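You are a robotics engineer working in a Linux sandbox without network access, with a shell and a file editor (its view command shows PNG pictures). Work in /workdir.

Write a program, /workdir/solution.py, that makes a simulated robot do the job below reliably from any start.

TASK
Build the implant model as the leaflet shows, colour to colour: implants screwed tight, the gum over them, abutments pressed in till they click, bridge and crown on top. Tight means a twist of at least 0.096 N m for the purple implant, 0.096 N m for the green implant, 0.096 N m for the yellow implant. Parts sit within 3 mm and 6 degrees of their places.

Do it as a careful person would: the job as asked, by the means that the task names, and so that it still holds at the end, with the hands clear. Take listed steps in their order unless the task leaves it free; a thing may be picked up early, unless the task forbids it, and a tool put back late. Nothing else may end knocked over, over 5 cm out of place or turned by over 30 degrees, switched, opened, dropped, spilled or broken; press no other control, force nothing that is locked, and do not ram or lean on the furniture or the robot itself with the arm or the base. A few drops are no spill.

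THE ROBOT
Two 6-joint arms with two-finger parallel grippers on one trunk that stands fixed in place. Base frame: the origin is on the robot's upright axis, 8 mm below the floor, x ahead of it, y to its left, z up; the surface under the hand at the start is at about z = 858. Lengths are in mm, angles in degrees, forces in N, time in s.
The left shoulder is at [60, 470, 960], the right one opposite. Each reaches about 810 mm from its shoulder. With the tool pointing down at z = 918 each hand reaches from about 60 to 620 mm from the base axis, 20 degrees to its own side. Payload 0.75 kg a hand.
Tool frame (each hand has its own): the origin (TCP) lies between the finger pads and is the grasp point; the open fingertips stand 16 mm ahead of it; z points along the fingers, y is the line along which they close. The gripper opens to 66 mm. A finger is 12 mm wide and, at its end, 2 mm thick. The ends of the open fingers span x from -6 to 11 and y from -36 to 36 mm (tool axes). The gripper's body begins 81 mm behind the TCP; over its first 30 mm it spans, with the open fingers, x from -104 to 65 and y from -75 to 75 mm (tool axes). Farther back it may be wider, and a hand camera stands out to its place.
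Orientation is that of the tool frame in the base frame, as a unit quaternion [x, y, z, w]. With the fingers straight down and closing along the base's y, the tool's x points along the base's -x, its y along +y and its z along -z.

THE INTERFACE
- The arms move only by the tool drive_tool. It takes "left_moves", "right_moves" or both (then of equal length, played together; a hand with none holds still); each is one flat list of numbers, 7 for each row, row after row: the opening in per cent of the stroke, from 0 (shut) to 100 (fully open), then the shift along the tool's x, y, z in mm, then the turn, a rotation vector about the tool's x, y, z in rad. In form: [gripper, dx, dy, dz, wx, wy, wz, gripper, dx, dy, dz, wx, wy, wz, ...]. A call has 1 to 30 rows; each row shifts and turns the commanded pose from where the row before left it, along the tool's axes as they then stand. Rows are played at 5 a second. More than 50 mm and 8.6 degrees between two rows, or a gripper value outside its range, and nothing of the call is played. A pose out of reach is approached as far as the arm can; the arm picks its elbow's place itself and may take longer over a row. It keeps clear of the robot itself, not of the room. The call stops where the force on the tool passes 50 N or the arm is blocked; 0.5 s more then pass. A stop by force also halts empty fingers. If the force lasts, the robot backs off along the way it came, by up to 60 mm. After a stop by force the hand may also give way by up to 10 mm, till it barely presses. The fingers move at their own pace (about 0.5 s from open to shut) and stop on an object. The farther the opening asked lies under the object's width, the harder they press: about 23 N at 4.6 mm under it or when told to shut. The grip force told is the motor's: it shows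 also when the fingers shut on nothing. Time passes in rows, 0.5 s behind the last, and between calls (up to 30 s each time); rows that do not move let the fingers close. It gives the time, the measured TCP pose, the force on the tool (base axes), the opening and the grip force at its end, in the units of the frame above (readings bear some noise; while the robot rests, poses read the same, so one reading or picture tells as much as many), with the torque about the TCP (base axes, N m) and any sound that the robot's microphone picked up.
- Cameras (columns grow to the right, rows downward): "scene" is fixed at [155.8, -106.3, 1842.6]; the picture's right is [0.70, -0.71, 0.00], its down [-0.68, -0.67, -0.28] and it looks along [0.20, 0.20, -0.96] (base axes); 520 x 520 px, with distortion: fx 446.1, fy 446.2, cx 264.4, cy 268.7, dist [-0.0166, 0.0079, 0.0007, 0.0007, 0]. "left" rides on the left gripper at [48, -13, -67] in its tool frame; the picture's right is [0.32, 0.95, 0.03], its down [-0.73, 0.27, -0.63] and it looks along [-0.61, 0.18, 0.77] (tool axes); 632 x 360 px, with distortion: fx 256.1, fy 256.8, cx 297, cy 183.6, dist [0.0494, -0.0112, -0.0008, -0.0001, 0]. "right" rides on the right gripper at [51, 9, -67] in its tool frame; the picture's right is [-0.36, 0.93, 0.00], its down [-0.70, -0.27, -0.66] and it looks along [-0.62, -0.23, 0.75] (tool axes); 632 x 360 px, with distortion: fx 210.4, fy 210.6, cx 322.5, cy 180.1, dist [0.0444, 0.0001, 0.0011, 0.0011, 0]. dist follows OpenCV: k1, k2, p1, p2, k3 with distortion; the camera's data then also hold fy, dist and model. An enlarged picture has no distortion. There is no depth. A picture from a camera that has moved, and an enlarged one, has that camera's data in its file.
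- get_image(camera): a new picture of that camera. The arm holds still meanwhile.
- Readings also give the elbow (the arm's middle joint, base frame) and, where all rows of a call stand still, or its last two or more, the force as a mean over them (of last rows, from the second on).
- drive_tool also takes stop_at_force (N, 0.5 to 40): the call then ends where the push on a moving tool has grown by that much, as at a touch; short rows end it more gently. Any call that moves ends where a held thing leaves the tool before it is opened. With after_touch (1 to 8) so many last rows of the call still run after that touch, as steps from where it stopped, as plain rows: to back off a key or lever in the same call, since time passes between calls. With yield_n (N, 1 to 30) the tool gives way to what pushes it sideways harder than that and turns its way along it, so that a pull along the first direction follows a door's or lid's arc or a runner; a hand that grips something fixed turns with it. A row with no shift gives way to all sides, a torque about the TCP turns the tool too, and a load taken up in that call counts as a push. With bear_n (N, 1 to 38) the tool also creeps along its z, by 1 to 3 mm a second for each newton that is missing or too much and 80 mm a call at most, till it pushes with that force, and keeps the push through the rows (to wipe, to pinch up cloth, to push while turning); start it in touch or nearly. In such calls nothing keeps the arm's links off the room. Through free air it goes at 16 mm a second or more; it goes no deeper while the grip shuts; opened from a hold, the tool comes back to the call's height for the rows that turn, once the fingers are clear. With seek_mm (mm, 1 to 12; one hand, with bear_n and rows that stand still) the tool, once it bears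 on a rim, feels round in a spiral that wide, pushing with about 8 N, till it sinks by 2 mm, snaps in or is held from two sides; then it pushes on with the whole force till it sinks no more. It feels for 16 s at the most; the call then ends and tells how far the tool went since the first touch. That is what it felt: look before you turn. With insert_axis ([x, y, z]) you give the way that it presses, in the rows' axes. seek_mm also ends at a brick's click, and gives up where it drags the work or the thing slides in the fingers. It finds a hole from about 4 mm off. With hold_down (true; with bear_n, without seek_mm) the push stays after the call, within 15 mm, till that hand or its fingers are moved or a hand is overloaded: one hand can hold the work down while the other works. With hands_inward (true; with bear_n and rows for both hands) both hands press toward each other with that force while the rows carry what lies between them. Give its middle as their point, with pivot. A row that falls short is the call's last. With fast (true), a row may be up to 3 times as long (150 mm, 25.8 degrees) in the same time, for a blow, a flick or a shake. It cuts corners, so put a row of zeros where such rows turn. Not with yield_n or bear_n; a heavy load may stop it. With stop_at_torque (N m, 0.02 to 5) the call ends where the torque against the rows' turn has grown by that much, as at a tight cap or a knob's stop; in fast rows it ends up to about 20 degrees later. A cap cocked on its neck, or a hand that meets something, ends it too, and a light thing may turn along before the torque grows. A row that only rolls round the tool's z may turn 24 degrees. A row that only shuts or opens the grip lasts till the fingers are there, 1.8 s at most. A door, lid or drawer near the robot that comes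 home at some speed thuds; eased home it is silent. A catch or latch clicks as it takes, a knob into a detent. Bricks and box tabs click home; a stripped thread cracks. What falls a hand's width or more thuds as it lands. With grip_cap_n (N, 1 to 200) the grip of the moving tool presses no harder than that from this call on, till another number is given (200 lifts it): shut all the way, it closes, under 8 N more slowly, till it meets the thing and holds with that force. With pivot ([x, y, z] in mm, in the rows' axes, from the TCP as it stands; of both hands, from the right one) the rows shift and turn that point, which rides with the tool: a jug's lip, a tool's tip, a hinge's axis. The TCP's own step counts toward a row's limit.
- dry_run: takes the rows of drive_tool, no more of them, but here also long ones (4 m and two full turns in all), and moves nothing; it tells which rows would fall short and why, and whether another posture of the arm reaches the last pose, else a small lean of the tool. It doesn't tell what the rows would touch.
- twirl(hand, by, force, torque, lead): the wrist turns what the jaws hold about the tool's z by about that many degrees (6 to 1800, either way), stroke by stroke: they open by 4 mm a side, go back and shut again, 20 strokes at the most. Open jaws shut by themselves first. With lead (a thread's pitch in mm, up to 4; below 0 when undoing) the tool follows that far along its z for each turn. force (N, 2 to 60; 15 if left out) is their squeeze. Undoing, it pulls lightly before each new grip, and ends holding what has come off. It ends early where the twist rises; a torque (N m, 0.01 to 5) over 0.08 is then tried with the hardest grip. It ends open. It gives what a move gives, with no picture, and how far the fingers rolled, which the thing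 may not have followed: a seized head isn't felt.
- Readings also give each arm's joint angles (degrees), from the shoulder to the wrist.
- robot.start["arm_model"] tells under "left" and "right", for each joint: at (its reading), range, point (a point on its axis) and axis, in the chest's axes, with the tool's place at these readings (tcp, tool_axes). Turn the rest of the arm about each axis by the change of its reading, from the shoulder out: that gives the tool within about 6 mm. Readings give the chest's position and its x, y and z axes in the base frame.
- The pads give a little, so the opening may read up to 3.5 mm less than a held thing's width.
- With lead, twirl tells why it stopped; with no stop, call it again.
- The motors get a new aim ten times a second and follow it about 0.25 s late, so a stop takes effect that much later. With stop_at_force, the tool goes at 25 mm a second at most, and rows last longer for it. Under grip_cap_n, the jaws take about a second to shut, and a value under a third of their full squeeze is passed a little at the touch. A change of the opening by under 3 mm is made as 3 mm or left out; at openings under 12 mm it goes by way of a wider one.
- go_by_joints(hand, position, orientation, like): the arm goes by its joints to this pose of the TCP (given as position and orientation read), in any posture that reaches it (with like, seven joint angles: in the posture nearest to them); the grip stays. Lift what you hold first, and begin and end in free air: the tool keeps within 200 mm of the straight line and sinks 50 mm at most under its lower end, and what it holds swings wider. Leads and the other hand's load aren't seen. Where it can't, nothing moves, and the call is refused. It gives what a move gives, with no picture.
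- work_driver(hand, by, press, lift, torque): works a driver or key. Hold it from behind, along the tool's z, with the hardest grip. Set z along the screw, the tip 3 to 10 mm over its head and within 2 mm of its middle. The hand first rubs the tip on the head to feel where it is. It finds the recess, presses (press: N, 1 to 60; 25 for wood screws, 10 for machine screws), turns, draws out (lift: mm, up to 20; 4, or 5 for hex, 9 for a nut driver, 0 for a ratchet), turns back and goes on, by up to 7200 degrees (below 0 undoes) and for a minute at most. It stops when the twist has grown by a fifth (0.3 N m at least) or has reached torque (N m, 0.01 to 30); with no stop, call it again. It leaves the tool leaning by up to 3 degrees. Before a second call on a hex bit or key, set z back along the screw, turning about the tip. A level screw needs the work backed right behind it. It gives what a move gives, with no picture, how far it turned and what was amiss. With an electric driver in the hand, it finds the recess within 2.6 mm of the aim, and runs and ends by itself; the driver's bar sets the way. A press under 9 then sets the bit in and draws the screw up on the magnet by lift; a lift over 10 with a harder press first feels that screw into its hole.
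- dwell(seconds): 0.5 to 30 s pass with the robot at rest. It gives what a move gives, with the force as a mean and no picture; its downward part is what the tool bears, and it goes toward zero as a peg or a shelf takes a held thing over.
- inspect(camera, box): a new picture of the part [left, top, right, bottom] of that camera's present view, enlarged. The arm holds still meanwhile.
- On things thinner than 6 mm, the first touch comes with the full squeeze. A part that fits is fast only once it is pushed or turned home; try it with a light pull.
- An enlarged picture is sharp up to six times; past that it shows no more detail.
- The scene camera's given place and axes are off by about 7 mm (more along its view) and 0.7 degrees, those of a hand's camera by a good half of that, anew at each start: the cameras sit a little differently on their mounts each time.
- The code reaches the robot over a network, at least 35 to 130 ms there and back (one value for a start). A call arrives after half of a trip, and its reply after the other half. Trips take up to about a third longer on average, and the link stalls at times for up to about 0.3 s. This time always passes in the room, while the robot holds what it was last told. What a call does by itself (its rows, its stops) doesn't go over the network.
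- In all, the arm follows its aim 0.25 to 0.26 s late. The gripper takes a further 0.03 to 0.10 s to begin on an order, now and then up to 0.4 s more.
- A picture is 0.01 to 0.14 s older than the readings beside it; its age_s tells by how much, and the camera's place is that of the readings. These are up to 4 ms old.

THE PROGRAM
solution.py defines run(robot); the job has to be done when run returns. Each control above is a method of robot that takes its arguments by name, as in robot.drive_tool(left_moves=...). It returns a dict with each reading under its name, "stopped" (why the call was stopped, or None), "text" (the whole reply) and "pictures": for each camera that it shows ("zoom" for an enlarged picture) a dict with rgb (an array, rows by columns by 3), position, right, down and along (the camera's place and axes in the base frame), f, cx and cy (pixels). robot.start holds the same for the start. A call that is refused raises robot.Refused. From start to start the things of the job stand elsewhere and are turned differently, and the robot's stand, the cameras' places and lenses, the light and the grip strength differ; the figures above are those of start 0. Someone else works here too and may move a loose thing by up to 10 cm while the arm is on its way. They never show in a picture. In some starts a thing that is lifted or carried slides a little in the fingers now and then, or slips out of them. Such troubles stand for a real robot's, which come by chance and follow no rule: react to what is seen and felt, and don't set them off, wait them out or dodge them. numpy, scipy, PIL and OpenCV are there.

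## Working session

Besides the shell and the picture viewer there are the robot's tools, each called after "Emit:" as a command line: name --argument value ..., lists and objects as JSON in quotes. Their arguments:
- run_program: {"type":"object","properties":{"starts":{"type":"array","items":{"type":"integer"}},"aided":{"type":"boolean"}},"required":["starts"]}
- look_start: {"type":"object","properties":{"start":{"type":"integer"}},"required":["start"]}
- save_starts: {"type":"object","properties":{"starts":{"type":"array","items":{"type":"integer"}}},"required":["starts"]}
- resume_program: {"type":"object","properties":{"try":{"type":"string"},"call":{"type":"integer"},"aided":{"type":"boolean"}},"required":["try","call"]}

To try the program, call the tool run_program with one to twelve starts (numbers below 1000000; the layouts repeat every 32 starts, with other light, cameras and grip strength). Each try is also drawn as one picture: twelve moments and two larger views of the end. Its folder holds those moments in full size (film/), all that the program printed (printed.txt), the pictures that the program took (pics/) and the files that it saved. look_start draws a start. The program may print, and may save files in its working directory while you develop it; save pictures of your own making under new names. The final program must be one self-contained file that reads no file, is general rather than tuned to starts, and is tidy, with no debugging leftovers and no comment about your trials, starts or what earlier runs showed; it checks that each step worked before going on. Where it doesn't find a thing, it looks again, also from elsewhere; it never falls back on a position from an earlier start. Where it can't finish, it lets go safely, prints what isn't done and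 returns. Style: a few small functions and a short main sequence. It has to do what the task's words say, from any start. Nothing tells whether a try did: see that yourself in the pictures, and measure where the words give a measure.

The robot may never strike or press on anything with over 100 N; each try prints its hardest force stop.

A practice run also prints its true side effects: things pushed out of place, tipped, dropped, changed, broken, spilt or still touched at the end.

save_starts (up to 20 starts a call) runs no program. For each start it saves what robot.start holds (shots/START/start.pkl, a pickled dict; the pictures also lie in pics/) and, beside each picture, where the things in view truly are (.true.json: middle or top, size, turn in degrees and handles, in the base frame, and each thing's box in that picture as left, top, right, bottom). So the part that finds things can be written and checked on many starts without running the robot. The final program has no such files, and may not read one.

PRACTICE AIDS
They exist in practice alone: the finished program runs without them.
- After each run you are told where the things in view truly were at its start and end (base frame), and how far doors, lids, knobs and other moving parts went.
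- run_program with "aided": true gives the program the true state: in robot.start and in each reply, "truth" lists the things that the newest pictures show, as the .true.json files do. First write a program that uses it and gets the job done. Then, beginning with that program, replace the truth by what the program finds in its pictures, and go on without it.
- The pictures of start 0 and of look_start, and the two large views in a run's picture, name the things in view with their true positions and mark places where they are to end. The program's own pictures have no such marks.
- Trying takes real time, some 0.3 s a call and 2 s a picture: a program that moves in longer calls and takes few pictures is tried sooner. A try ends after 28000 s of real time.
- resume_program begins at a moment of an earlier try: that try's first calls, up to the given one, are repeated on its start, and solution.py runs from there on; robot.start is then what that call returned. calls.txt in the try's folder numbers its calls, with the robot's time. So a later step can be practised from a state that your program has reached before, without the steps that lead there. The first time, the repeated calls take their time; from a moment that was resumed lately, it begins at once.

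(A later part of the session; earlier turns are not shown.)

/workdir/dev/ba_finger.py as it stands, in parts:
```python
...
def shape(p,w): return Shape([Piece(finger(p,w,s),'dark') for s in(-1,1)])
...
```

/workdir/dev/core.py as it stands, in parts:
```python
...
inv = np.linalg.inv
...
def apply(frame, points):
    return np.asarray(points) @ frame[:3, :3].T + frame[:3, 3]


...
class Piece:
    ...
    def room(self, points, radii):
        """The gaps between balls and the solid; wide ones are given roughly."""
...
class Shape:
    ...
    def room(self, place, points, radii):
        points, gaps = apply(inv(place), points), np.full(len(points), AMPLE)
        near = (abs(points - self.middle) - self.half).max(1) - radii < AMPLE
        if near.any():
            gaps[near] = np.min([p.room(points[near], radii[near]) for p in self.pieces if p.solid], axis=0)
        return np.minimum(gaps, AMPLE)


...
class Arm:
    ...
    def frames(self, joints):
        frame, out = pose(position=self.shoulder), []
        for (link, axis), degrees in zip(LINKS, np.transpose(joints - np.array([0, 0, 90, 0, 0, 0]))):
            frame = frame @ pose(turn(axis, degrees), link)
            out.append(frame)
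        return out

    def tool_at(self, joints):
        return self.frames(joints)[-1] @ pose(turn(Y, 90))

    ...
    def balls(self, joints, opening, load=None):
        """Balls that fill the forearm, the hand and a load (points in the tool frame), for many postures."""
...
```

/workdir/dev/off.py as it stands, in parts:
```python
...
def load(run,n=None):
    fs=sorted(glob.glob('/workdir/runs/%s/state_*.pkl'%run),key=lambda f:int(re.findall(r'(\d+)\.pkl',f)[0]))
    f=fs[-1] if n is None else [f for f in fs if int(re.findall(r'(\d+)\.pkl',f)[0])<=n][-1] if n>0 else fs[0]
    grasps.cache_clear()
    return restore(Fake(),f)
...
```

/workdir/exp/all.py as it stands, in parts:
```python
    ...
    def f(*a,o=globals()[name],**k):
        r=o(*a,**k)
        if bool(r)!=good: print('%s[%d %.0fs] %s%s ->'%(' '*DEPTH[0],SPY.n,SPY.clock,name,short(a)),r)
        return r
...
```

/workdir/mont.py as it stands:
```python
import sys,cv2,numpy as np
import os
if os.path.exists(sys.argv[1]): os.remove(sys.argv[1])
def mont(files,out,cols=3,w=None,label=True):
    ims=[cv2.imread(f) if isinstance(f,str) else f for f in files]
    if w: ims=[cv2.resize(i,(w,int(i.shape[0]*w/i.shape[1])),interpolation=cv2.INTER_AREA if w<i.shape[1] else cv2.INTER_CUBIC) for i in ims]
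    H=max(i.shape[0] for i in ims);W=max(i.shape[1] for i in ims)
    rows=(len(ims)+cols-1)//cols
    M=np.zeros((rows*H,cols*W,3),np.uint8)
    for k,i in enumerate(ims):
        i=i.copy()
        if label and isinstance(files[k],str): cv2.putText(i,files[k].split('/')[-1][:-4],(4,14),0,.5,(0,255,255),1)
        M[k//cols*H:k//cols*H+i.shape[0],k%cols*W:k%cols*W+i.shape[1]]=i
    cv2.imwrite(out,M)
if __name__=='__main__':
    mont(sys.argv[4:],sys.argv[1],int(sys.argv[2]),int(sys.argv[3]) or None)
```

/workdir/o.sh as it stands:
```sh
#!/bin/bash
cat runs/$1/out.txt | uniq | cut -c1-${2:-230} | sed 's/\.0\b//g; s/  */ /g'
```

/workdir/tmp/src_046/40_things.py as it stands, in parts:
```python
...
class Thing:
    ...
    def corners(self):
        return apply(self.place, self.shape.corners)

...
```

```bash
cd /workdir; awk '$1>=849 && $1<=890' runs/046_start132/moves.txt | cut -c1-200; echo; awk '$1>=655 && $1<=670' runs/046_start148/moves.txt | cut -c1-200; ./o.sh 046_start132 200 | sed -n '1,22p;164,185p'; ls runs/046_start132/fits | grep -E "^08[4-8]"
```

```text
849 follow travel r [541.4, -70.2, 898.4] [ 28.7  50.8  49.3  40.1  67.9 100.2] 27.3 F [-18.5, -9.3, 0.1] [-0.09, -0.11, -0.03]
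851 follow travel r [541.5, -72.0, 880.4] [28.1 52.1 50.9 42.7 66.7 96.9] 27.3 F [-5.1, -2.0, 2.0] [-0.13, 0.06, 0.06]
852 nudge settle r [543.8, -69.9, 881.9] [28.1 52.2 50.9 43.3 65.9 95.5] 27.3 F [-12.6, -6.8, -2.2] [0.12, -0.15, -0.27]
853 nudge settle r [544.0, -69.7, 881.8] [28.1 52.2 50.9 43.3 65.7 95.5] 27.3 F [5.6, 2.3, 0.2] [-0.01, -0.15, -0.39]
854 nudge settle r [544.2, -69.5, 881.8] [28.1 52.2 50.9 43.3 65.6 95.6] 27.3 F [12.1, 4.7, -2.7] [0.26, -0.18, -0.62]
855 follow descend r [543.7, -69.8, 882.4] [28.1 52.6 49.8 43.2 66.9 96.5] 27.3 F [-11.5, -5.9, 5.0] [0.03, -1.65, -1.56]
856 play follow r [543.5, -69.9, 882.5] [28.  52.5 50.  43.3 66.8 96.4] 27.3 F [10.9, 4.5, 3.4] [-0.15, -0.65, -0.69]
857 grip let_go r [543.5, -69.9, 882.5] [28.  52.5 50.  43.3 66.8 96.3] 27.3 F [11.7, 4.5, 3.5] [-0.21, -0.63, -0.65]
858 follow dip r [547.0, -68.3, 918.1] [28.1 49.2 50.  43.1 66.7 96.5] 27.3 F [3.8, 1.6, -6.1] [-0.04, -0.17, -0.12]
859 follow travel r [89.9, -176.3, 1077.1] [ 85.5 -11.8  99.7  -1.9  92.6  -0.2] 27.3 F [1.9, 11.1, 3.5] [0.33, 0.1, 0.01]
860 park refresh r [87.7, -175.8, 1076.2] [ 85.8 -11.8  99.8  -1.9  92.4   0.1] 27.3 F [1.2, 5.8, 4.0] [-0.34, -0.05, 0.04]
864 follow travel r [544.4, -70.5, 898.0] [28.1 51.2 49.4 42.4 67.7 98.4] 27.3 F [-15.5, -8.1, 0.4] [-0.09, 0.15, 0.22]
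866 follow travel r [543.8, -72.2, 883.2] [28.1 51.9 50.8 42.4 66.3 97.2] 27.3 F [2.3, 0.2, 5.0] [-0.1, 0.21, 0.21]
867 nudge settle r [546.3, -69.6, 883.4] [28.1 51.9 51.2 43.5 65.  95.2] 27.3 F [12.3, 4.0, 3.1] [-0.21, -0.25, -0.14]
868 nudge settle r [544.4, -70.3, 880.7] [28.  51.8 51.9 44.2 64.9 94.5] 27.3 F [11.7, 6.1, 0.7] [-0.05, 0.06, 0.09]
869 nudge settle r [545.2, -69.1, 882.6] [28.  51.9 51.7 44.5 64.9 94.3] 27.3 F [-4.4, -2.9, -2.2] [0.02, -0.04, -0.15]
870 follow descend r [545.3, -69.8, 881.1] [27.9 52.  51.8 44.5 64.9 93.4] 27.3 F [-22.6, -12.9, 14.3] [-0.27, -1.67, -1.28]
871 grip let_go r [545.3, -69.8, 881.1] [27.9 52.  51.8 44.5 64.9 93.4] 27.3 F [-21.7, -13.7, 13.5] [-0.28, -1.71, -1.3]
872 follow dip r [548.6, -69.5, 917.5] [27.8 48.5 51.9 44.3 64.9 93.3] 27.3 F [1.5, 0.7, -5.6] [0.08, -0.08, -0.04]
873 follow travel r [86.1, -176.2, 1076.5] [ 86.1 -11.7  99.7  -1.8  92.7   0.6] 27.3 F [2.1, 11.1, 2.9] [0.35, 0.1, 0.03]
874 park refresh r [85.9, -176.3, 1076.3] [ 86.2 -11.7  99.8  -1.8  92.7   0.3] 27.3 F [-0.7, 3.9, 1.4] [-0.3, 0.14, 0.01]
878 follow travel r [533.0, -65.4, 907.2] [ 40.1  45.3  51.3   1.4  63.1 124.6] 27.3 F [-1.6, -1.2, 2.8] [-0.13, 0.31, 0.02]
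880 follow travel r [533.9, -69.2, 887.9] [ 35.8  42.1  63.5  18.4  50.  109.3] 27.3 F [16.3, 12.5, -1.8] [-0.22, 0.22, 0.07]
881 nudge settle r [534.3, -69.7, 890.1] [ 35.8  41.8  63.6  18.1  50.  109.3] 27.3 F [12.4, 8.7, -3.6] [0.06, 0.02, -0.04]
882 follow descend r [541.1, -68.0, 869.1] [ 35.5  44.6  62.5  18.9  48.3 107.8] 27.3 F [-14.7, -10.7, 4.4] [-0.22, 0.27, 0.09]
883 nudge settle r [542.5, -67.7, 868.9] [ 35.5  44.5  62.9  18.8  47.5 108.4] 26.9 F [12.9, 8.9, 3.4] [-0.06, 0.44, 0.11]
884 nudge settle r [542.0, -67.8, 868.9] [ 35.6  44.2  63.6  18.8  46.7 108.4] 26.5 F [13.2, 9.5, 4.1] [-0.07, 0.16, 0.05]
885 nudge settle r [542.0, -67.8, 868.9] [ 35.5  44.2  63.7  19.1  46.7 108.1] 26.5 F [15.2, 10.8, 4.2] [-0.11, 0.15, 0.01]
886 nudge settle r [541.5, -67.9, 868.8] [ 35.5  44.   64.   19.2  46.3 108. ] 26.1 F [17.1, 12.2, 5.5] [-0.11, 0.27, 0.04]
887 nudge settle r [541.3, -68.0, 868.8] [ 35.5  43.8  64.7  19.6  45.5 107.6] 26.1 F [17.0, 12.7, 6.1] [-0.12, 0.26, 0.05]
888 grip take_up r [539.6, -68.6, 867.6] [ 35.6  43.6  65.1  19.5  45.5 107.4] 12.5 F [14.3, 11.3, 6.9] [0.06, 0.28, 0.04]
889 follow rise r [538.9, -69.3, 897.9] [ 35.6  42.1  61.5  17.6  51.5 110.1] 12.5 F [1.7, 0.1, -7.0] [0.22, -0.24, -0.09]

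655 follow travel l [423.2, -84.7, 972.8] [ 69.5  42.7  65.5 -76.8  48.7 -80.7] 23.4 F [-6.2, 17.7, -0.8] [0.02, -0.07, -0.08]
657 follow travel l [423.1, -85.2, 973.2] [ 69.5  42.7  65.3 -76.6  48.7 -80.7] 23.4 F [-4.5, 12.9, 0.3] [-0.1, 0.1, -0.1]
659 follow insert l [425.4, -89.1, 947.6] [ 69.3  45.5  64.5 -76.9  47.7 -79.5] 23.4 F [-6.7, 16.9, 1.0] [0.03, -0.08, 0.01]
660 nudge settle l [425.6, -87.1, 948.6] [ 69.3  45.3  64.6 -76.6  48.2 -79.9] 23.4 F [5.9, -13.9, -4.7] [-0.11, 0.11, -0.32]
661 nudge settle l [425.3, -88.0, 949.7] [ 69.4  45.3  64.6 -77.   48.3 -79. ] 22.6 F [0.6, 1.4, -0.6] [-0.11, 0.19, -0.2]
662 nudge settle l [424.8, -88.5, 950.2] [ 69.4  45.3  64.6 -77.2  48.3 -80.4] 22.6 F [-0.5, 4.2, -1.2] [-0.02, -0.03, -0.07]
663 nudge settle l [425.6, -87.8, 950.2] [ 69.4  45.4  64.8 -78.1  48.5 -78.7] 22.6 F [1.7, -4.3, 3.2] [-0.04, 0.15, -0.03]
664 follow dip l [425.9, -88.1, 927.3] [ 69.3  47.4  64.7 -78.2  48.1 -78.5] 22.1 F [-0.7, 3.4, -1.6] [0.02, -0.06, 0.03]
665 play follow l [425.9, -88.1, 927.3] [ 69.3  47.4  64.7 -78.2  48.1 -78.5] 22.1 F [1.7, -2.6, -1.6] [0.06, -0.11, 0.19]
666 push press l [425.9, -88.1, 927.3] [ 69.3  47.4  64.7 -78.2  48.1 -78.5] 22.1 F [0.8, 4.3, 0.3] [0.09, -0.02, 0.22]
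667 push press l [426.0, -88.1, 927.2] [ 69.3  47.4  64.7 -78.   48.  -78.8] 22.1 F [-0.7, 4.4, 4.4] [0.07, -0.33, 0.27]
668 ease press l [426.0, -88.2, 927.2] [ 69.3  47.4  64.6 -77.9  48.  -78.8] 22.1 F [1.1, -3.2, -0.3] [0.11, -0.21, 0.15]
669 grip let_go l [426.0, -88.2, 927.2] [ 69.3  47.4  64.6 -77.9  48.  -78.8] 43.9 F [1.3, -1.5, -1.1] [-0.05, 0.06, -0.15]
670 follow dip l [425.4, -89.1, 968.9] [ 69.4  43.7  64.6 -77.6  47.9 -78.9] 43.9 F [6.6, -17.1, -3.8] [0.12, -0.16, 0.28]
[63 101s] search(left lamp scene ()) -> False
[68 107s] search(right lamp scene ()) -> False
[73 117s] search(right lamp right ()) -> False
scale 0.9789979364429616
 = jaw [404.8 32.9 853.6] t0/0 h-92.6 | err [0. 0. 0.] true [401, 33, 880] 0 -92
 = leaflet [660.2 158.7 855.1] t0.4/-39 h-95.9 | err [ 0.5 -9.7 0.4] true [657, 168, 978] 0 -96
 = gum [ 407.8 -239.2 853.9] t0.3/-143 h-21.2 | err [-1. 2.9 0.7] true [405, -242, 859] 0 -21
 = bridge [354. 360.8 854.2] t0.7/-51 h80.3 | err [ 0.3 -1.2 0.7] true [350, 362, 868] 0 80
 = crown [473.5 440.6 853.6] t0/-25 h-103.3 | err [-1.3 -2.2 0.3] true [471, 443, 868] 0 -104
 = tall stand [428.9 196. 853.9] t0.3/73 h0.2 | err [ 0.1 -0.8 1. ] true [425, 197, 869] 0 -89
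 = low stand [ 409.6 -126.3 854.1] t0.5/112 h-3.5 | err [-1.3 1.9 1.4] true [407, -128, 861] 0 -93
 = left lamp [690.9 677.5 854. ] t0.6/62 h-123.8
 = right lamp None
 = yellow implant [482. 31.4 859.3] t78.6/41 h72.8 | err [-0.9 -0.7 0.1] true [495, 46, 862] 79 -139
 = yellow abutment [ 483.6 -217.9 872.7] t118.4/110 h-81.2 | err [ 0.4 -3.6 -1.8] true [475, -202, 866] 180 -1
 = purple implant [515.1 164.8 860.6] t80.9/60 h72.3 | err [-1.1 -1.6 0.5] true [523, 185, 862] 81 -169
 = purple abutment [ 533.9 -120.7 866.8] t103.4/-160 h14.8 | err [-1.3 0.6 0.9] true [518, -126, 861] 103 -110
 = green implant [521.3 283.3 862. ] t83.6/-150 h-140.6 | err [-0.1 -2.3 0.9] true [499, 275, 862] 83 111
 = green abutment [545.2 -42.3 866.6] t102.3/-85 h71.6 | err [-1.3 0.5 1. ] true [544, -57, 861] 103 -134
[92 122s] mount(yellow implant)
 = yellow implant [482. 31.4 859.3] t78.6/41 h72.8 | err [-0.9 -0.7 0.1] true [495, 46, 862] 79 -139
SNAPSHOT 95
 [879] plan [546. -44.2 864.4] t101.8/-84 h65.5 (<-2.1 right [546. -74. 868.] t31 o28 w14> <-4.8 right [389. -38. 943.] t75 o22 w14>) GOAL 1.5s
 [890] grasp [22.4 -0.7 17.7] t104.3/179 h-145.4 12.5
 [890 1411s] insert(green abutment <-4.8 right [389. -38. 943.] t75 o22 w14>)
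 [895] grasp [22.5 -0.6 17.7] t105.2/180 h-147 12.5
 <906 drive_tool> heard: snap
 [907 1439s] press(right green abutment 6 45) -> True
 pressed 45 907 tool [388.5 -38.5 940.4] t105.6/82 h-98.1 lag [-0. -0.9 -0.3 -0.2 0.2 0.4] w 12.5 F [3.8, 3.7, 1.1] [-0.08, -0.11, -0.1] [ 0.7 -0.1 3.9] t1/-159 h168.9
 [907 1439s] roomiest(right green abutment) -> 33.71
 insert -> True
[909 1442s] mount(bridge)
 = bridge [354. 360.8 854.2] t0.7/-51 h80.3 | err [-0.3 -0.8 -7.9] true [350, 362, 868] 0 80
SNAPSHOT 914
 [914] plan [354. 360.8 854.2] t0.7/-51 h80.3 (<-0.5 left [355. 366. 874.] t20 o51 w37> <-0.5 left [397. 19. 947.] t19 o45 w37>) GOAL 1.0s
 [916] plan [355.7 361.5 852.9] t0.6/-41 h80.1 (<1.5 left [357. 366. 873.] t20 o51 w37> <-0.5 left [397. 19. 947.] t19 o45 w37>) GOAL 1.1s
 [926] grasp [-2.9 -0.3 22. ] t160.8/4 h179.4 35.9
 [926 1469s] insert(bridge <-0.5 left [397. 19. 947.] t19 o45 w37>)
 [930] grasp [-3. -0.6 21.4] t159.8/5 h179.6 35.9
 [938 1488s] press(left bridge 6 6) -> True
 pressed 6 938 tool [395.5 18.1 947.6] t160.8/-105 h-96.5 lag [ 0. -1.7 0.2 -0.3 -0.7 0.3] w 35.9 F [-0.6, 1, -1.2] [0.13, 0.03, -0.05] [ 0.2 -0.4 17.1] t1.1/58 h179.9
 [938 1488s] roomiest(left bridge) -> 57.20
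 insert -> True
 [941 1492s] sits(left bridge) -> True
0850_green_abutment.jpg
0865_green_abutment.jpg
0879_green_abutment.jpg
```

```bash
cd /workdir; python build.py all >/dev/null; cd dev; python -u - <<'EOF'
from off import *
np.set_printoptions(precision=1,suppress=True)
b=load('046_start132',863)
a=b.arms[1]
for j in ([28.1,52.6,49.8,43.2,66.9,96.5],[27.9,52.,51.8,44.5,64.9,93.4]):
    j=np.array(j)
    pts,r=a.balls(j[None],27)
    pts=pts[0]
    T=a.tool_at(j);print(T)
    for n,t in b.things.items():
        if t.place is not None:
            g=t.shape.room(t.place,pts,r);k=g.argmin()
            if g[k]<40: print(n,g[k].round(1),pts[k],apply(inv(T),pts[k]),r[k])
    g=pts[:,2]-r-b.table;k=g.argmin();print('table',g[k],apply(inv(T),pts[k]))
    print([f[:3,3] for f in a.frames(j)])
print(b.things['leaflet'].place, b.things['leaflet'].corners())
EOF
grep -n "def leaflet_model" -A14 ../src/40_things.py; cat ../runs/046_start132/printed.txt | head -30
```

```text
[[ -0.1   1.   -0.1 543.5]
 [  0.7   0.1   0.7 -69.3]
 [  0.7   0.   -0.7 882.9]
 [  0.    0.    0.    1. ]]
jaw 25.0 [556.1 -57.6 871.4] [-0.5 14.  15.2] 0.8
leaflet 20.7 [555.2 -51.  877.4] [ 8.5 14.  15.2] 0.8
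bridge 25.0 [556.1 -57.6 871.4] [-0.5 14.  15.2] 0.8
crown 25.0 [556.1 -57.6 871.4] [-0.5 14.  15.2] 0.8
tall stand 25.0 [556.1 -57.6 871.4] [-0.5 14.  15.2] 0.8
low stand 25.0 [556.1 -57.6 871.4] [-0.5 14.  15.2] 0.8
left lamp 25.0 [556.1 -57.6 871.4] [-0.5 14.  15.2] 0.8
yellow implant 25.0 [556.1 -57.6 871.4] [-0.5 14.  15.2] 0.8
yellow abutment 25.0 [556.1 -57.6 871.4] [-0.5 14.  15.2] 0.8
purple implant 25.0 [556.1 -57.6 871.4] [-0.5 14.  15.2] 0.8
purple abutment 25.0 [556.1 -57.6 871.4] [-0.5 14.  15.2] 0.8
green implant 25.0 [556.1 -57.6 871.4] [-0.5 14.  15.2] 0.8
green abutment 0.8 [556.1 -57.6 871.4] [-0.5 14.  15.2] 0.8
table 16.794558239814364 [ -0.5 -14.   15.2]
[array([  60., -470.,  960.]), array([  60., -470.,  960.]), array([ 302.1, -340.7, 1094.9]), array([ 302.1, -340.7, 1094.9]), array([ 560.6, -202.7, 1030.5]), array([543.5, -69.3, 882.9])]
[[ -0.1   1.   -0.1 545. ]
 [  0.7   0.1   0.7 -69.8]
 [  0.7   0.   -0.7 880.7]
 [  0.    0.    0.    1. ]]
jaw 25.0 [557.9 -57.8 869.9] [-0.5 14.  15.2] 0.8
leaflet 20.8 [556.7 -51.4 876. ] [ 8.5 14.  15.2] 0.8
bridge 25.0 [557.9 -57.8 869.9] [-0.5 14.  15.2] 0.8
crown 25.0 [557.9 -57.8 869.9] [-0.5 14.  15.2] 0.8
tall stand 25.0 [557.9 -57.8 869.9] [-0.5 14.  15.2] 0.8
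low stand 25.0 [557.9 -57.8 869.9] [-0.5 14.  15.2] 0.8
left lamp 25.0 [557.9 -57.8 869.9] [-0.5 14.  15.2] 0.8
yellow implant 25.0 [557.9 -57.8 869.9] [-0.5 14.  15.2] 0.8
yellow abutment 25.0 [557.9 -57.8 869.9] [-0.5 14.  15.2] 0.8
purple implant 25.0 [557.9 -57.8 869.9] [-0.5 14.  15.2] 0.8
purple abutment 25.0 [557.9 -57.8 869.9] [-0.5 14.  15.2] 0.8
green implant 25.0 [557.9 -57.8 869.9] [-0.5 14.  15.2] 0.8
green abutment 1.1 [557.9 -57.8 869.9] [-0.5 14.  15.2] 0.8
table 14.369999250806131 [ -0.5 -14.   15.2]
[array([  60., -470.,  960.]), array([  60., -470.,  960.]), array([ 301.3, -342.2, 1097.8]), array([ 301.3, -342.2, 1097.8]), array([ 558.8, -205.9, 1026.2]), array([545. , -69.8, 880.7])]
[[ -0.1   1.    0.  660.2]
 [ -1.   -0.1  -0.  158.7]
 [ -0.   -0.    1.  855.1]
 [  0.    0.    0.    1. ]] [[ 590.5  364.9  857.3]
 [ 590.9  364.9  857.3]
 [ 731.3  349.4 1105.1]
 [ 731.8  349.4 1105.1]
 [ 549.6  -28.8  855.9]
 [ 550.   -28.8  855.9]
 [ 690.4  -44.3 1103.7]
 [ 690.9  -44.4 1103.7]
 [ 595.   361.5  856.3]
 [ 733.   346.3 1099.3]
 [ 771.5  343.2  855.3]
 [ 554.7  -26.4  854.9]
 [ 692.7  -41.6 1097.9]
 [ 731.2  -44.7  853.9]]
62:def leaflet_model():
63-    yield [(x, y + d, z) for x in (-203, 203) for y, z in ((-93, 1), (51, 256)) for d in (0, .5)], "paper"
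64-    yield [(x, y, z) for x in (-200, 200) for y, z in ((-88, 0), (53, 250), (94, 0))], None
65-
66-
67-def lamp_model():
68-    yield lathe([(35.5, 0), (35.5, 6), (16, 16)], sides=24), "dark"
69-    yield lathe([(14, 10), (14, 60), (19, 75), (14, 100)], sides=12), "dark"
70-    yield np.vstack([lathe([(24, 60)], sides=12), lathe([(50, 500)], 30, sides=12)]), None
71-
72-
73-def fence_model():
74-    """What may stand round the jaw, in its frame, as long as nothing else has been looked at."""
75-    yield block(900, 300, 0, 60) + 170 * Y, None
76-    yield [(x, y, z) for x in (-900, 900) for y, z in ((105, 0), (250, 260), (600, 0))], None
VERDICT OK False
```

```bash
cd /workdir; ls runs/046_start132/fits | head -30; ls runs/046_start132/pics | sed -n '28,60p'; ls runs/046_start132/film
```

```text
0006_jaw.jpg
0007_jaw.jpg
0009_jaw.jpg
0011_jaw.jpg
0013_jaw.jpg
0015_jaw.jpg
0017_jaw.jpg
0019_jaw.jpg
0021_jaw.jpg
0023_jaw.jpg
0025_jaw.jpg
0027_jaw.jpg
0029_jaw.jpg
0031_jaw.jpg
0035_jaw.jpg
0037_jaw.jpg
0039_jaw.jpg
0041_jaw.jpg
0043_jaw.jpg
0045_jaw.jpg
0047_jaw.jpg
0049_jaw.jpg
0052_jaw.jpg
0054_jaw.jpg
0056_jaw.jpg
0058_jaw.jpg
0061_leaflet.jpg
0063_left_lamp.jpg
0066_left_lamp.jpg
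0068_right_lamp.jpg
022_zoom.png
024_zoom.json
024_zoom.png
027_zoom.json
027_zoom.png
029_zoom.json
029_zoom.png
032_zoom.json
032_zoom.png
034_zoom.json
034_zoom.png
037_zoom.json
037_zoom.png
042_zoom.json
042_zoom.png
045_zoom.json
045_zoom.png
047_zoom.json
047_zoom.png
050_zoom.json
050_zoom.png
052_zoom.json
052_zoom.png
055_zoom.json
055_zoom.png
057_zoom.json
057_zoom.png
060_zoom.json
060_zoom.png
064_zoom.json
064_zoom.png
066_zoom.json
066_zoom.png
00_0s.png
01_58s.png
02_100s.png
03_160s.png
04_258s.png
05_360s.png
06_555s.png
07_724s.png
08_900s.png
09_1111s.png
10_1299s.png
11_1543s.png
```

```bash
cd /workdir; R=runs/046_start132; ls $R/fits | grep lamp; ls $R/pics | grep png | sed -n '28,44p' | tr '\n' ' '; python mont.py tmp/m.png 3 420 $R/film/02_100s.png $R/film/00_0s.png $R/fits/0063_left_lamp.jpg $R/fits/0066_left_lamp.jpg $R/fits/006[89]_right_lamp.jpg $R/fits/007*_right_lamp.jpg
```

```text
0063_left_lamp.jpg
0066_left_lamp.jpg
0068_right_lamp.jpg
0073_right_lamp.jpg
060_zoom.png 064_zoom.png 066_zoom.png 069_zoom.png 071_zoom.png 075_zoom.png 076_zoom.png 077_zoom.png 080_zoom.png 081_zoom.png 082_zoom.png 083_zoom.png 088_zoom.png 089_zoom.png 093_zoom.png 094_zoom.png 095_zoom.png 
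```

View /workdir/tmp/m.png

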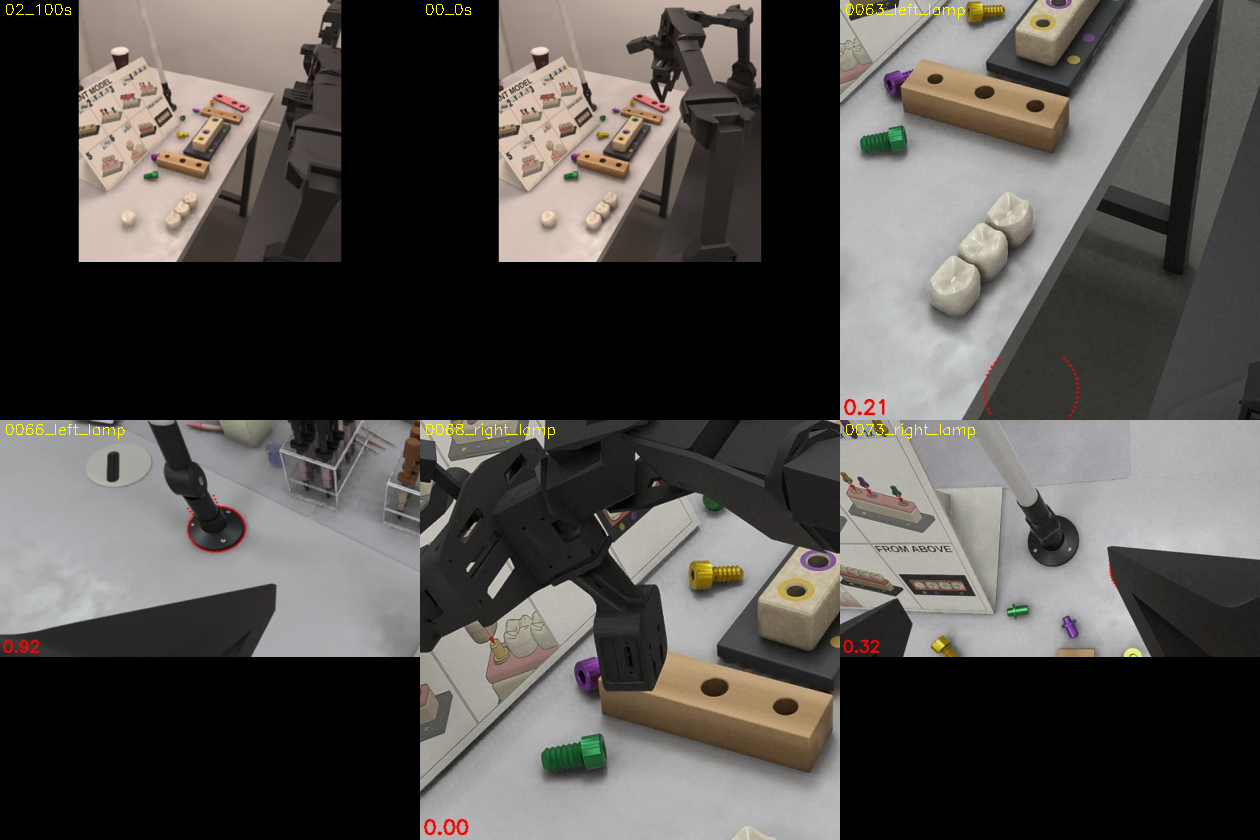

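```bash
cd /workdir; cat src/30_vision.py; sed -n '80,140p' src/40_things.py
```

```text
# ---------------------------------------------------------------- pictures

LOOKS_LIKE = {("ivory", "bone"): 1, ("yellow", "wood"): .6}


class View:
    """An undistorted picture with the pose of its camera."""

    def __init__(self, picture, camera, white):
        self.camera, self.eye = camera, camera[:3, 3]
        self.f, self.centre = picture["f"], np.array([picture["cx"], picture["cy"]])
        self.rgb = picture["rgb"].astype(np.float32) / np.float32(white)
        self.size = np.array(self.rgb.shape[1::-1])
        self.maps, self.rests, self.blockers = {}, {}, []

    def behind(self, blockers):
        """Tells the view which other shapes stand where."""
        self.blockers, self.rests = blockers, {}
        return self

    def local(self, points):
        return (np.asarray(points) - self.eye) @ self.camera[:3, :3]

    def project(self, points):
        p = self.local(points)
        return self.centre + self.f * p[..., :2] / np.maximum(p[..., 2:], 5)

    def ray(self, pixel):
        return self.camera[:3, :3] @ np.r_[(pixel - self.centre) / self.f, 1]

    def on_level(self, pixel, z):
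        ray = self.ray(pixel)
        return self.eye + ray * (z - self.eye[2]) / min(ray[2], -1e-3)

    def holds(self, pixels, margin=0):
        return np.all((pixels >= margin) & (pixels < self.size - 1 - margin), axis=-1)

    def map(self, colour):
        if colour not in self.maps:
            self.maps[colour] = colour_map(self.rgb, colour)
        return self.maps[colour]

    def paint(self, canvas, points, value, scale=1.0, shift=0):
        if self.local(points)[:, 2].min() > 12:
            pixels = np.clip(self.project(points) * scale + shift, -4e3, 4e3)
            cv2.fillConvexPoly(canvas, cv2.convexHull(np.int32(pixels.round())), value)

    def unexplained(self, colour):
        """The colour map without what the other known things account for."""
        if colour not in self.rests:
            known = np.zeros(self.size[::-1], np.float32)
            pieces = [(1 if p.colour in (colour, "paper") else LOOKS_LIKE.get((colour, p.colour), 0), p, place)
                      for shape, place in self.blockers for p in shape.pieces if p.sign > 0]
            for likeness, piece, place in sorted(pieces, key=lambda p: p[0]):
                if likeness:
                    self.paint(known, apply(place, piece.corners), likeness)
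            self.rests[colour] = self.map(colour) * (self.map(colour) > cv2.dilate(known, np.ones((5, 5))))
        return self.rests[colour]


class Camera:
    """The scene camera, or the one that rides on an arm."""

    def __init__(self, robot, name, arm=None):
        self.robot, self.name, self.arm = robot, name, arm
        self.whole = picture = robot.start["pictures"][name]
        axes = Rotation.from_matrix(np.transpose([picture[k] for k in ("right", "down", "along")])).as_matrix()
        self.mount = inv(self.carrier()) @ pose(axes, picture["position"])
        self.whites = []

    def carrier(self):
        return self.arm.tool if self.arm else np.eye(4)

    def look(self, points=None, margin=0.0, balance=False):
        """An enlarged picture of these points; with `balance`, it also serves to learn the colour cast."""
        whole = View(self.whole, self.carrier() @ self.mount, 1)
        middle, half = whole.size / 2, whole.size / 2
        if points is not None:
            pixels = np.clip(whole.project(points), 0, whole.size)
            extra = 2 * margin * whole.f / max(whole.local(points)[:, 2].mean(), 40)
            half = half * np.clip(max((np.ptp(pixels, axis=0) + extra) / whole.size), 1 / 6, 1)
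            middle = np.clip((pixels.min(0) + pixels.max(0)) / 2, half, whole.size - half)
        box = [int(round(v)) for v in (*(middle - half), *(middle + half))]
        picture = self.robot.inspect(camera=self.name, box=box)["pictures"]["zoom"]
        if balance or not self.whites:
            self.whites.append(colour_cast(picture["rgb"]))
        return View(picture, whole.camera, np.median(self.whites, axis=0))


def colour_cast(rgb):
    """The hue of the bright, nearly grey pixels, which are mostly the table."""
    rgb = rgb[::3, ::3].reshape(-1, 3) + 1.0
    grey = (rgb.min(1) > .45 * np.percentile(rgb[:, 1], 90)) & (np.ptp(rgb, axis=1) < .2 * rgb.max(1))
    rgb = np.vstack([rgb[grey & (rgb.max(1) < 250)], np.ones(3)])
    return np.median(rgb / rgb.mean(1, keepdims=True), axis=0)


def colour_map(rgb, colour):
    """How much each pixel is of that colour, from 0 to 1."""
    r, g, b = cv2.split(cv2.GaussianBlur(rgb, (0, 0), 1.2 if colour in ("ivory", "paper") else .8))
    warm, red = (np.minimum(r, g) - b) / (g + 15), (r - g) / (r + 15)
    light = np.maximum(np.maximum(r, g), b) / np.percentile(g[::4, ::4], 85)

    def band(v, a, b, c=8, d=9):
        return np.clip(np.minimum((v - a) / (b - a), (d - v) / (d - c)), 0, 1)

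    if colour == "green":
        return band((g - np.maximum(r, b)) / (g + 15), .03, .4)
    if colour == "purple":
        return band((b - g) / (b + 15), .1, .55)
    if colour == "yellow":
        return band(warm - .6 * np.maximum(red - .22, 0) + 2 * np.clip(.1 - red, 0, .1) * (g > 200), .25, .7)
    if colour in ("pink", "lit pink"):
        out = band((r - np.maximum(g, b)) / (r + 15) - np.maximum(warm, 0), .04, .24)
        if colour == "lit pink" and out.max() > .5:
            out *= np.minimum(g / np.percentile(g[out > .5], 75), 1.2) ** 2
    elif colour == "dark":
        out = band(-light, -.7, -.3) * band(-abs(warm) - abs(red), -.6, -.35)
    elif colour == "wood":
        out = band(warm, .06, .18, .52, .66) * band(red, .08, .145)
    elif colour == "bone":
        out = band(warm, .04, .16, .4, .55) * band(red, -.1, -.02, .15, .22)
    elif colour == "ivory":
        glare = .1 * band(light, 1.08, 1.14) * (g > 235)
        out = band(np.maximum(warm + red / 2, glare), .015, .1, .2, .27) * band(red, -.12, -.06, .11, .2)
        out *= band(light, .22, .4)
    else:
        out = band(warm + red / 2, .005, .055, .2, .27) * band(light, .25, .5)
    return cv2.morphologyEx(out, cv2.MORPH_OPEN, np.ones((3, 3), np.uint8))


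def sample(image, pixels):
    pixels = pixels.astype(np.float32)
    return cv2.remap(image, pixels[..., 0], pixels[..., 1], cv2.INTER_LINEAR, borderMode=cv2.BORDER_REPLICATE)


def outline(shape, place, view):
    """Points on the visible colour edges of a shape: corner pairs, weights, picture normals and pieces.

    Also how many there would be without the other things."""
    corners = apply(place, shape.corners)
    pixels, depth = view.project(corners), view.local(corners)[:, 2]
    eye = apply(inv(place), view.eye)
    found = [np.zeros((0, 6))]
    for k, piece in enumerate(shape.pieces):
        index = shape.index[k][depth[shape.index[k]] > 12]
        if piece.colour is None or len(index) < len(piece.corners) or not piece.faces(eye):
            continue
        a = index[cv2.convexHull(pixels[index].astype(np.float32), returnPoints=False)[:, 0]]
        b = np.roll(a, -1)
        side = pixels[b] - pixels[a]
        length = norm(side, axis=1) + 1e-9
        ends = np.cumsum(length)
        along = np.arange(1, ends[-1], np.clip(ends[-1] / 60, 3, 12))
        i = np.searchsorted(ends, along)
        normal = piece.sign * side[i, ::-1] * [1, -1] / length[i, None]
        found.append(np.c_[a[i], b[i], 1 - (ends[i] - along) / length[i], normal, np.full(len(i), k)])
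    found = np.vstack(found)
    found = found[view.holds(view.project(apply(place, shape.between(found))), 4)]
    points, owner = shape.between(found), found[:, 5].astype(int)
    hidden = np.zeros(len(found), bool)
    colours = np.array([p.colour if p.solid else "" for p in shape.pieces])[owner]
    for k, piece in enumerate(shape.pieces):
        hidden |= piece.crossed(eye, points, np.where(colours == piece.colour, 1e3, -1.0)) & (owner != k)
    whole = np.sum(~hidden)
    for other, at in view.blockers:
        into = inv(at) @ place
        start, ends = apply(into, eye), apply(into, points)
        sight = unit(apply(into, shape.middle) - start)
        if norm(np.cross(other.middle - start, sight)) < other.radius + shape.radius:
            for piece in other.pieces:
                hidden |= piece.crossed(start, ends, np.where(colours == piece.colour, 1e3, -1.0))
    return found[~hidden], whole


def find_edges(shape, place, view, reach):
    """For each outline point: where the picture has that edge, within `reach` pixels, and how clear it is."""
    found = outline(shape, place, view)[0]
    pixels, normal = view.project(apply(place, shape.between(found))), found[:, 3:5]
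    if not len(found):
        return found, pixels, np.zeros(0)
    steps = np.arange(-int(reach) - 3, int(reach) + 4)
    lines = pixels[:, None] + steps[:, None] * normal[:, None]
    colours = np.array([p.colour for p in shape.pieces])[found[:, 5].astype(int)]
    profile = np.zeros(lines.shape[:2])
    for colour in set(colours):
        profile[colours == colour] = sample(view.map(colour), lines[colours == colour])
    drop = sum(profile[:, 3 - k:len(steps) - 3 - k] - profile[:, 3 + k:len(steps) - 3 + k] for k in (1, 2, 3)) / 3
    best = np.argmax(drop * (1 - .4 * (steps[3:-3] / reach) ** 2), axis=1)
    clear = np.clip((drop[np.arange(len(best)), best] - .08) / .15, 0, 1)
    pixels = pixels + steps[3:-3][best, None] * normal
    fine = np.arange(-3, 3.1, .5)
    rgb = sample(view.rgb, pixels[:, None] + fine[:, None] * normal[:, None])
    contrast = rgb[:, -2:].mean(1) - rgb[:, :2].mean(1)
    slope = np.maximum(np.einsum("ijk,ik->ij", np.diff(rgb, axis=1), contrast), 0) ** 2 + 1e-6
    return found, pixels + (slope @ (fine[1:] - .25) / slope.sum(1))[:, None] * normal, clear


def fit(shape, start, view, slack, reach, axes=np.eye(3)):
    """Moves a shape until its outline lies on the edges in the view, which are sought within `reach` mm.

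    slack: how far (mm, degrees) its middle is expected to be off on each of the axes. Returns its pose and
    the share of the outline that was matched."""
    middle, loose = pose(position=shape.middle), np.kron(np.eye(2), axes) / slack
    place, stiff = start, loose @ loose.T
    for stage in (1, 1, .5, .25, .12, 0):
        zoom = view.f / max(norm(apply(place, shape.middle) - view.eye), 30)
        pixels = np.clip(stage * reach * zoom, 3, 60)
        found, seen, clear = find_edges(shape, place, view, pixels)
        points, normal = shape.between(found), found[:, 3:5]
        for _ in range(3):
            world = apply(place, points)
            p = view.local(world)
            miss = np.sum(normal * (seen - view.project(world)), axis=1)
            slope = np.c_[normal, -np.sum(normal * p[:, :2], axis=1) / p[:, 2]] * view.f / p[:, 2:]
            slope = slope @ view.camera[:3, :3].T
            slope = np.c_[slope, np.radians(np.cross(world - apply(place, shape.middle), slope))]
            weight = clear / (4 + .2 * zoom ** 2) / (1 + (2.5 * miss / pixels) ** 2) ** 2
            step = np.linalg.solve(stiff + slope.T @ (slope * weight[:, None]),
                                   stiff @ gap(place @ middle, start @ middle) + slope.T @ (miss * weight))
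            place = moved(place @ middle, step) @ inv(middle)
    leeway, enough = {"ivory": (.5, 25), "bone": (.15, 90)}.get(shape.pieces[0].colour, (.15, 25))
    matched = clear / (1 + (miss / (1 + leeway * zoom)) ** 4)
    return place, matched.sum() / max(len(matched), enough)


def overlay(shape, place, view, reach):
    """Slides a shape across the view, by up to `reach` mm, to where its colours match best; and how well."""
    middle = apply(place, shape.middle)
    depth = max(view.local(middle)[2], 30)
    step = max(view.f / depth * shape.radius / 30, 1)
    margin = int(reach * view.f / depth / step) + 1
    size = np.maximum(view.size / step, 2).astype(int)
    pieces = [p for p in shape.pieces if p.colour and p.sign > 0]
    match = 0
    for colour in {p.colour for p in pieces}:
        mask = np.zeros(size[::-1] + 2 * margin, np.float32)
        for piece in pieces:
            if piece.colour == colour:
                view.paint(mask, apply(place, piece.corners), 1, size / view.size, margin)
        mask -= cv2.GaussianBlur(mask, (0, 0), 5)
        seen = cv2.resize(view.unexplained(colour), size, interpolation=cv2.INTER_AREA)
        match = match + cv2.matchTemplate(mask, seen, cv2.TM_CCORR) / (abs(mask).sum() / 2 + 1)
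    _, best, _, corner = cv2.minMaxLoc(match)
    slide = (margin - np.array(corner)) * view.size / size
    return shifted(place, view.on_level(view.project(middle) + slide, middle[2]) - middle), best


def blobs(view, colour, level, areas):
    """Middle and heading, on a level, of each patch of that colour with an area (mm^2) in the range."""
    count, labels, stats, centres = cv2.connectedComponentsWithStats(np.uint8(view.unexplained(colour) > .5))
    for k in range(1, count):
        middle = view.on_level(centres[k], level)
        if areas[0] < stats[k, 4] * (view.local(middle)[2] / view.f) ** 2 < areas[1] and stats[k, 4] > 9:
            way = np.linalg.eigh(np.cov(np.nonzero(labels == k)[::-1]))[1][:, 1]
            yield middle, heading(view.on_level(centres[k] + way, level) - middle)


class Thing:
    """attitudes, odd: the rotations in which it mostly rests, and those in which it may also be found."""

    def __init__(self, name, colour, attitudes, *models, odd=()):
        self.name, self.kind, self.colour, self.attitudes, self.odd = name, name.split()[-1], colour, attitudes, odd
        self.round = self.kind in ("implant", "abutment")
        self.models, self.place, self.level = [list(m) for m in models], None, None
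        self.favourite, self.missed = np.eye(4), []
        self.resize(.96)

    def resize(self, scale):
        self.scale, self.shapes = scale, [Shape(model, scale) for model in self.models]
        self.shape = self.shapes[0]

    def corners(self):
        return apply(self.place, self.shape.corners)

    def middle(self):
        return apply(self.place, self.shape.middle)

    def lowest(self, place):
        return apply(place, self.shape.corners)[:, 2].min()

    def resting(self, rotation, over, level):
        """Its pose with that rotation, its middle over a point and its lowest point on a level."""
        spot = np.asarray(over[:2]) - (rotation @ self.shape.middle)[:2]
        return pose(rotation, [*spot, level - (self.shape.corners @ rotation[2]).min()])

    def fit(self, start, view, slack, reach, axes=np.eye(3)):
        place, score = fit(self.shape, start, view, slack, reach, axes)
        return fit(self.shapes[1], place, view, slack, 1.2, axes) if self.shapes[1:] else (place, score)


def attitudes(tilt, step, span=360):
    return [turn(Z, yaw) @ turn(Y, tilt) for yaw in range(0, span, step)]


def make_things():
    ends = attitudes(0, 360) + attitudes(180, 360) + attitudes(45, 45) + attitudes(140, 45)
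    sides = [yaw @ turn(X, roll) for yaw in attitudes(0, 15) for roll in (90, 120, 180)]
    things = [Thing("jaw", "bone", attitudes(0, 180), jaw_model()),
              Thing("leaflet", "paper", [], leaflet_model()),
              Thing("gum", "pink", attitudes(0, 180), gum_model()),
              Thing("bridge", "ivory", attitudes(0, 15, 180), bridge_model(), odd=sides),
              Thing("crown", "ivory", attitudes(0, 30, 180), crown_model(), odd=sides + attitudes(90, 30))]
    for name, height in (("tall stand", 36), ("low stand", 20)):
        things.append(Thing(name, "wood", [np.eye(3), turn(X, 90)], [(block(84, 24, 0, height, 2), "wood")]))
    things += [Thing(f"{which} lamp", "dark", [np.eye(3)], lamp_model()) for which in ("left", "right")]
    for k, colour in enumerate(COLOURS):
        models = implant_model(colour, False), implant_model(colour, True)
        things.append(Thing(f"{colour} implant", colour, attitudes(79 + 2 * k, 20), *models, odd=ends))
        things.append(Thing(f"{colour} abutment", colour, attitudes(103, 20), abutment_model(colour), odd=ends))
    return {thing.name: thing for thing in things}
```

```bash
cd /workdir; cat dev/hooks.py | head -120; awk '$1>=59 && $1<=80' runs/046_start132/moves.txt | cut -c1-200
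```

```text
# ======== DEV HOOKS
import sys,time,pickle,os,traceback
np.set_printoptions(precision=1,suppress=True,linewidth=200)
class Spy:
    def __init__(s,robot):
        s.robot=robot;s.n=0;s.start=robot.start;s.Refused=robot.Refused;s.T={};s.clock=0;s.see(robot.start);s.t0=time.time();s.pic=0;s.log=open('moves.txt','w',buffering=1)
    def see(s,r):
        s.T.update({t['name']:t for t in r.get('truth') or []});s.clock=r.get('clock',s.clock)
    def __getattr__(s,name):
        def f(**k):
            s.n+=1;r=getattr(s.robot,name)(**k);s.see(r);s.pic+=name in('inspect','get_image')
            extra=[l for l in r['text'].split('\n') if l and not l.startswith(('clock','left_','right_','chest','left joints','right joints','stops so far'))] if name not in('inspect','get_image') else []
            h=k.get('hand') or ('left' if 'left_moves' in k else 'right' if 'right_moves' in k else None)
            if h: print(s.n,sys._getframe(2).f_code.co_name,sys._getframe(3).f_code.co_name,h[0],r[h+'_position'],np.delete(r[h+'_joint angles'],2),r[h+'_gripper_width'],'F',r[h+'_contact_force'],r[h+'_moment'],file=s.log)
            if extra or r['stopped']: print('   <%d %s>'%(s.n,name),r['stopped'] or '','' if r['stopped'] else ' | '.join(extra)[:200])
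            return r
        return f
SPY=None
def short(v):
    if isinstance(v,(Thing,Arm,Camera)): return v.name
    if isinstance(v,np.ndarray) and v.shape==(4,4): return '%s t%.1f/%.0f h%.1f'%(v[:3,3],angle(v[:3,2],Z),heading(v[:3,2]),heading(v[:3,0]))
    if isinstance(v,float): return '%.2f'%v
    if isinstance(v,(Bench,View)): return ''
    if isinstance(v,(tuple,list)): return '('+' '.join(short(x) for x in v[:9]).strip()+')'
    return str(v)[:90]
DEPTH=[0]
def trace(*names,enter=False):
    for name in names:
        owner,_,n=name.rpartition('.')
        if not owner and n not in globals(): continue
        f=getattr(globals()[owner],n) if owner else globals()[n]
        def g(*a,f=f,n=n,**k):
            head=lambda:'%s[%d %.0fs] %s%s'%(' '*DEPTH[0],SPY.n,SPY.clock,n,short(a))
            if enter: print(head())
            DEPTH[0]+=1
            try: r=f(*a,**k)
            except Exception as e: print(' '*DEPTH[0],n,'RAISED',repr(e)[:200]);raise
            finally: DEPTH[0]-=1
            if not enter: print(head(),'->',short(r))
            elif r is not None: print(' '*DEPTH[0],n,'->',short(r))
            return r
        setattr(globals()[owner],n,g) if owner else globals().update({n:g})
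def drawn(v,items):
    im=np.ascontiguousarray(np.uint8(np.clip(v.rgb[:,:,::-1],0,255)))
    for sh,T in items:
        for u in v.project(apply(T,sh.between(outline(sh,T,v)[0]))): cv2.circle(im,(int(u[0]*16),int(u[1]*16)),16,(0,0,255),-1,cv2.LINE_AA,4)
    return im
_fit=Thing.fit;BEST={}
def fit_hook(self,start,view,*a):
    r=_fit(self,start,view,*a);key='fits/%04d_%s.jpg'%(SPY.n,self.name.replace(' ','_'))
    if r[1]>=BEST.get(key,0):
        BEST[key]=r[1];im=drawn(view,[(self.shapes[-1],r[0])]);cv2.putText(im,'%.2f'%r[1],(4,im.shape[0]-8),0,.8,(0,0,255),2);cv2.imwrite(key,im)
    return r
Thing.fit=fit_hook
TRUE={'jaw':'jawbone model','gum':'gum mask','bridge':'dental bridge','crown':'single crown','tall stand':'implant stand','low stand':'abutment stand','leaflet':'implant model leaflet'}
def compare(b,names=None):
    j=SPY.T.get('jawbone model');o=b.jaw.middle()-j['centre'] if j else np.zeros(3)
    for n,t in b.things.items():
        if names and n not in names: continue
        r=SPY.T.get(TRUE.get(n,n))
        print('  =',n,None if t.place is None else short(t.place),*(['| err',None if t.place is None else t.middle()-o-r['centre'],'true',r['centre'],r['tilt'],r['yaw']] if r else []))
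def snapshot(b):
    st=dict(table=b.table,things={n:{k:v for k,v in vars(t).items() if k not in('shape','shapes','models','attitudes','odd')} for n,t in b.things.items()},
      cams=[(c.mount,c.whites,c.whole) for c in [a.camera for a in b.arms]+[b.scene]],
      arms=[dict({k:getattr(a,k) for k in('offsets','slack','opening','grasp','aim','clicks')},held=a.held and a.held.name) for a in b.arms],
      reply={k:v for a in b.arms for k,v in a.reply.items() if k.startswith(a.name)},n=SPY.n,T=SPY.T,extra={},homes={t.name:p for t,p in b.homes.items()},top=b.top.corners)
    pickle.dump(st,open('state_%d.pkl'%SPY.n,'wb'));print('SNAPSHOT',SPY.n)
def restore(robot,path):
    st=pickle.load(open(path,'rb'));M={'first lamp':'right lamp','second lamp':'left lamp'}
    for key in ('things','homes'): st[key]={M.get(n,n):(dict(v,name=M.get(n,n)) if key=='things' else v) for n,v in st.get(key,{}).items()}
    robot.start={**st['reply'],'pictures':dict(zip(('left','right','scene'),[c[2] for c in st['cams']]))};robot.n=st['n'];robot.T={**st['T'],**robot.T}
    robot.start['clock']=0;b=Bench(robot);b.table=st['table'];b.top=Piece(st['top']);b.homes={b.things[n]:p for n,p in st.get('homes',{}).items()}
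    for n,d in st['things'].items(): vars(b.things[n]).update(d);b.things[n].resize(d['scale'])
    if b.things['gum'].level is not None: b.fix(b.things['gum'],0)
    for c,d in zip([a.camera for a in b.arms]+[b.scene],st['cams']): c.mount,c.whites=d[:2]
    for a,d in zip(b.arms,st['arms']): vars(a).update(d);a.held=b.things.get(d['held']);a.note(robot.start)
    return b
def begin(robot):
    global SPY
    sys.stdout=open('out.txt','w',buffering=1);os.makedirs('fits',exist_ok=True);SPY=Spy(robot);return SPY
def st(arm,tag=''): print('   ',tag,SPY.n,'tool',short(arm.tool),'lag',np.round(arm.aim+arm.offsets-arm.joints,1),'w',arm.width,'F',arm.reply[arm.name+'_contact_force'],arm.reply[arm.name+'_moment'],arm.held and short(inv(B.seat(arm.held,0))@arm.held.place) or '')
def tr(b,*names):
    b.scene.look(b.jaw.corners(),20)
    print('    T',*[(n,r['centre'],r['tilt'],r['yaw']) for n in ('jaw',)+names for r in [SPY.T[TRUE.get(n,n)]]])
def after(name,f):
    owner,_,n=name.rpartition('.');o=getattr(globals()[owner],n) if owner else globals()[n]
    def g(*a,**k):
        r=o(*a,**k);f(*a);return r
    setattr(globals()[owner],n,g) if owner else globals().update({n:g})

def wrap(d): return (d+180)%360-180
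59 follow travel r [84.1, -177.0, 1076.0] [ 85.2 -11.9 100.1   0.1  92.5   0.3] 65.9 F [1.6, 5.9, -0.8] [0.29, -0.13, -0.03]
60 park sight_jaw r [84.8, -175.8, 1076.0] [ 85.2 -11.9 100.1   0.   92.1   0. ] 65.9 F [0.2, 5.7, 3.1] [-0.31, 0.12, -0.02]
64 follow travel l [529.9, 404.5, 1084.8] [  22.4   -2.4  106.3  -58.3   44.3 -111.8] 65.9 F [0.4, -1.8, 5.4] [-0.03, 0.16, 0.26]
69 follow travel l [85.2, 178.4, 1074.1] [ 84.1 -11.6 100.1   1.4  93.    1.7] 65.9 F [1.6, -1.1, -7.1] [-0.29, -0.09, -0.03]
70 park peek l [84.5, 178.7, 1075.0] [ 84.2 -11.8 100.1   1.5  93.    1.7] 65.9 F [-0.4, -6.9, 2.9] [-0.07, -0.09, -0.04]
71 follow travel r [508.0, -145.4, 1188.2] [  42.6   22.7   41.7  -18.9   81.2 -148.1] 65.9 F [-12.9, -10.5, -10.5] [-0.03, 0.11, -0.02]
74 follow travel r [88.5, -176.7, 1076.2] [ 85.8 -11.8  99.8  -2.   92.6   0.1] 65.9 F [1.9, 10.6, 3.1] [0.31, -0.12, 0.04]
75 park find_lamps r [88.3, -176.7, 1076.1] [ 85.8 -11.8  99.9  -1.9  92.6   0.1] 65.9 F [0.2, 6.7, 3.4] [-0.32, -0.08, 0.0]
```

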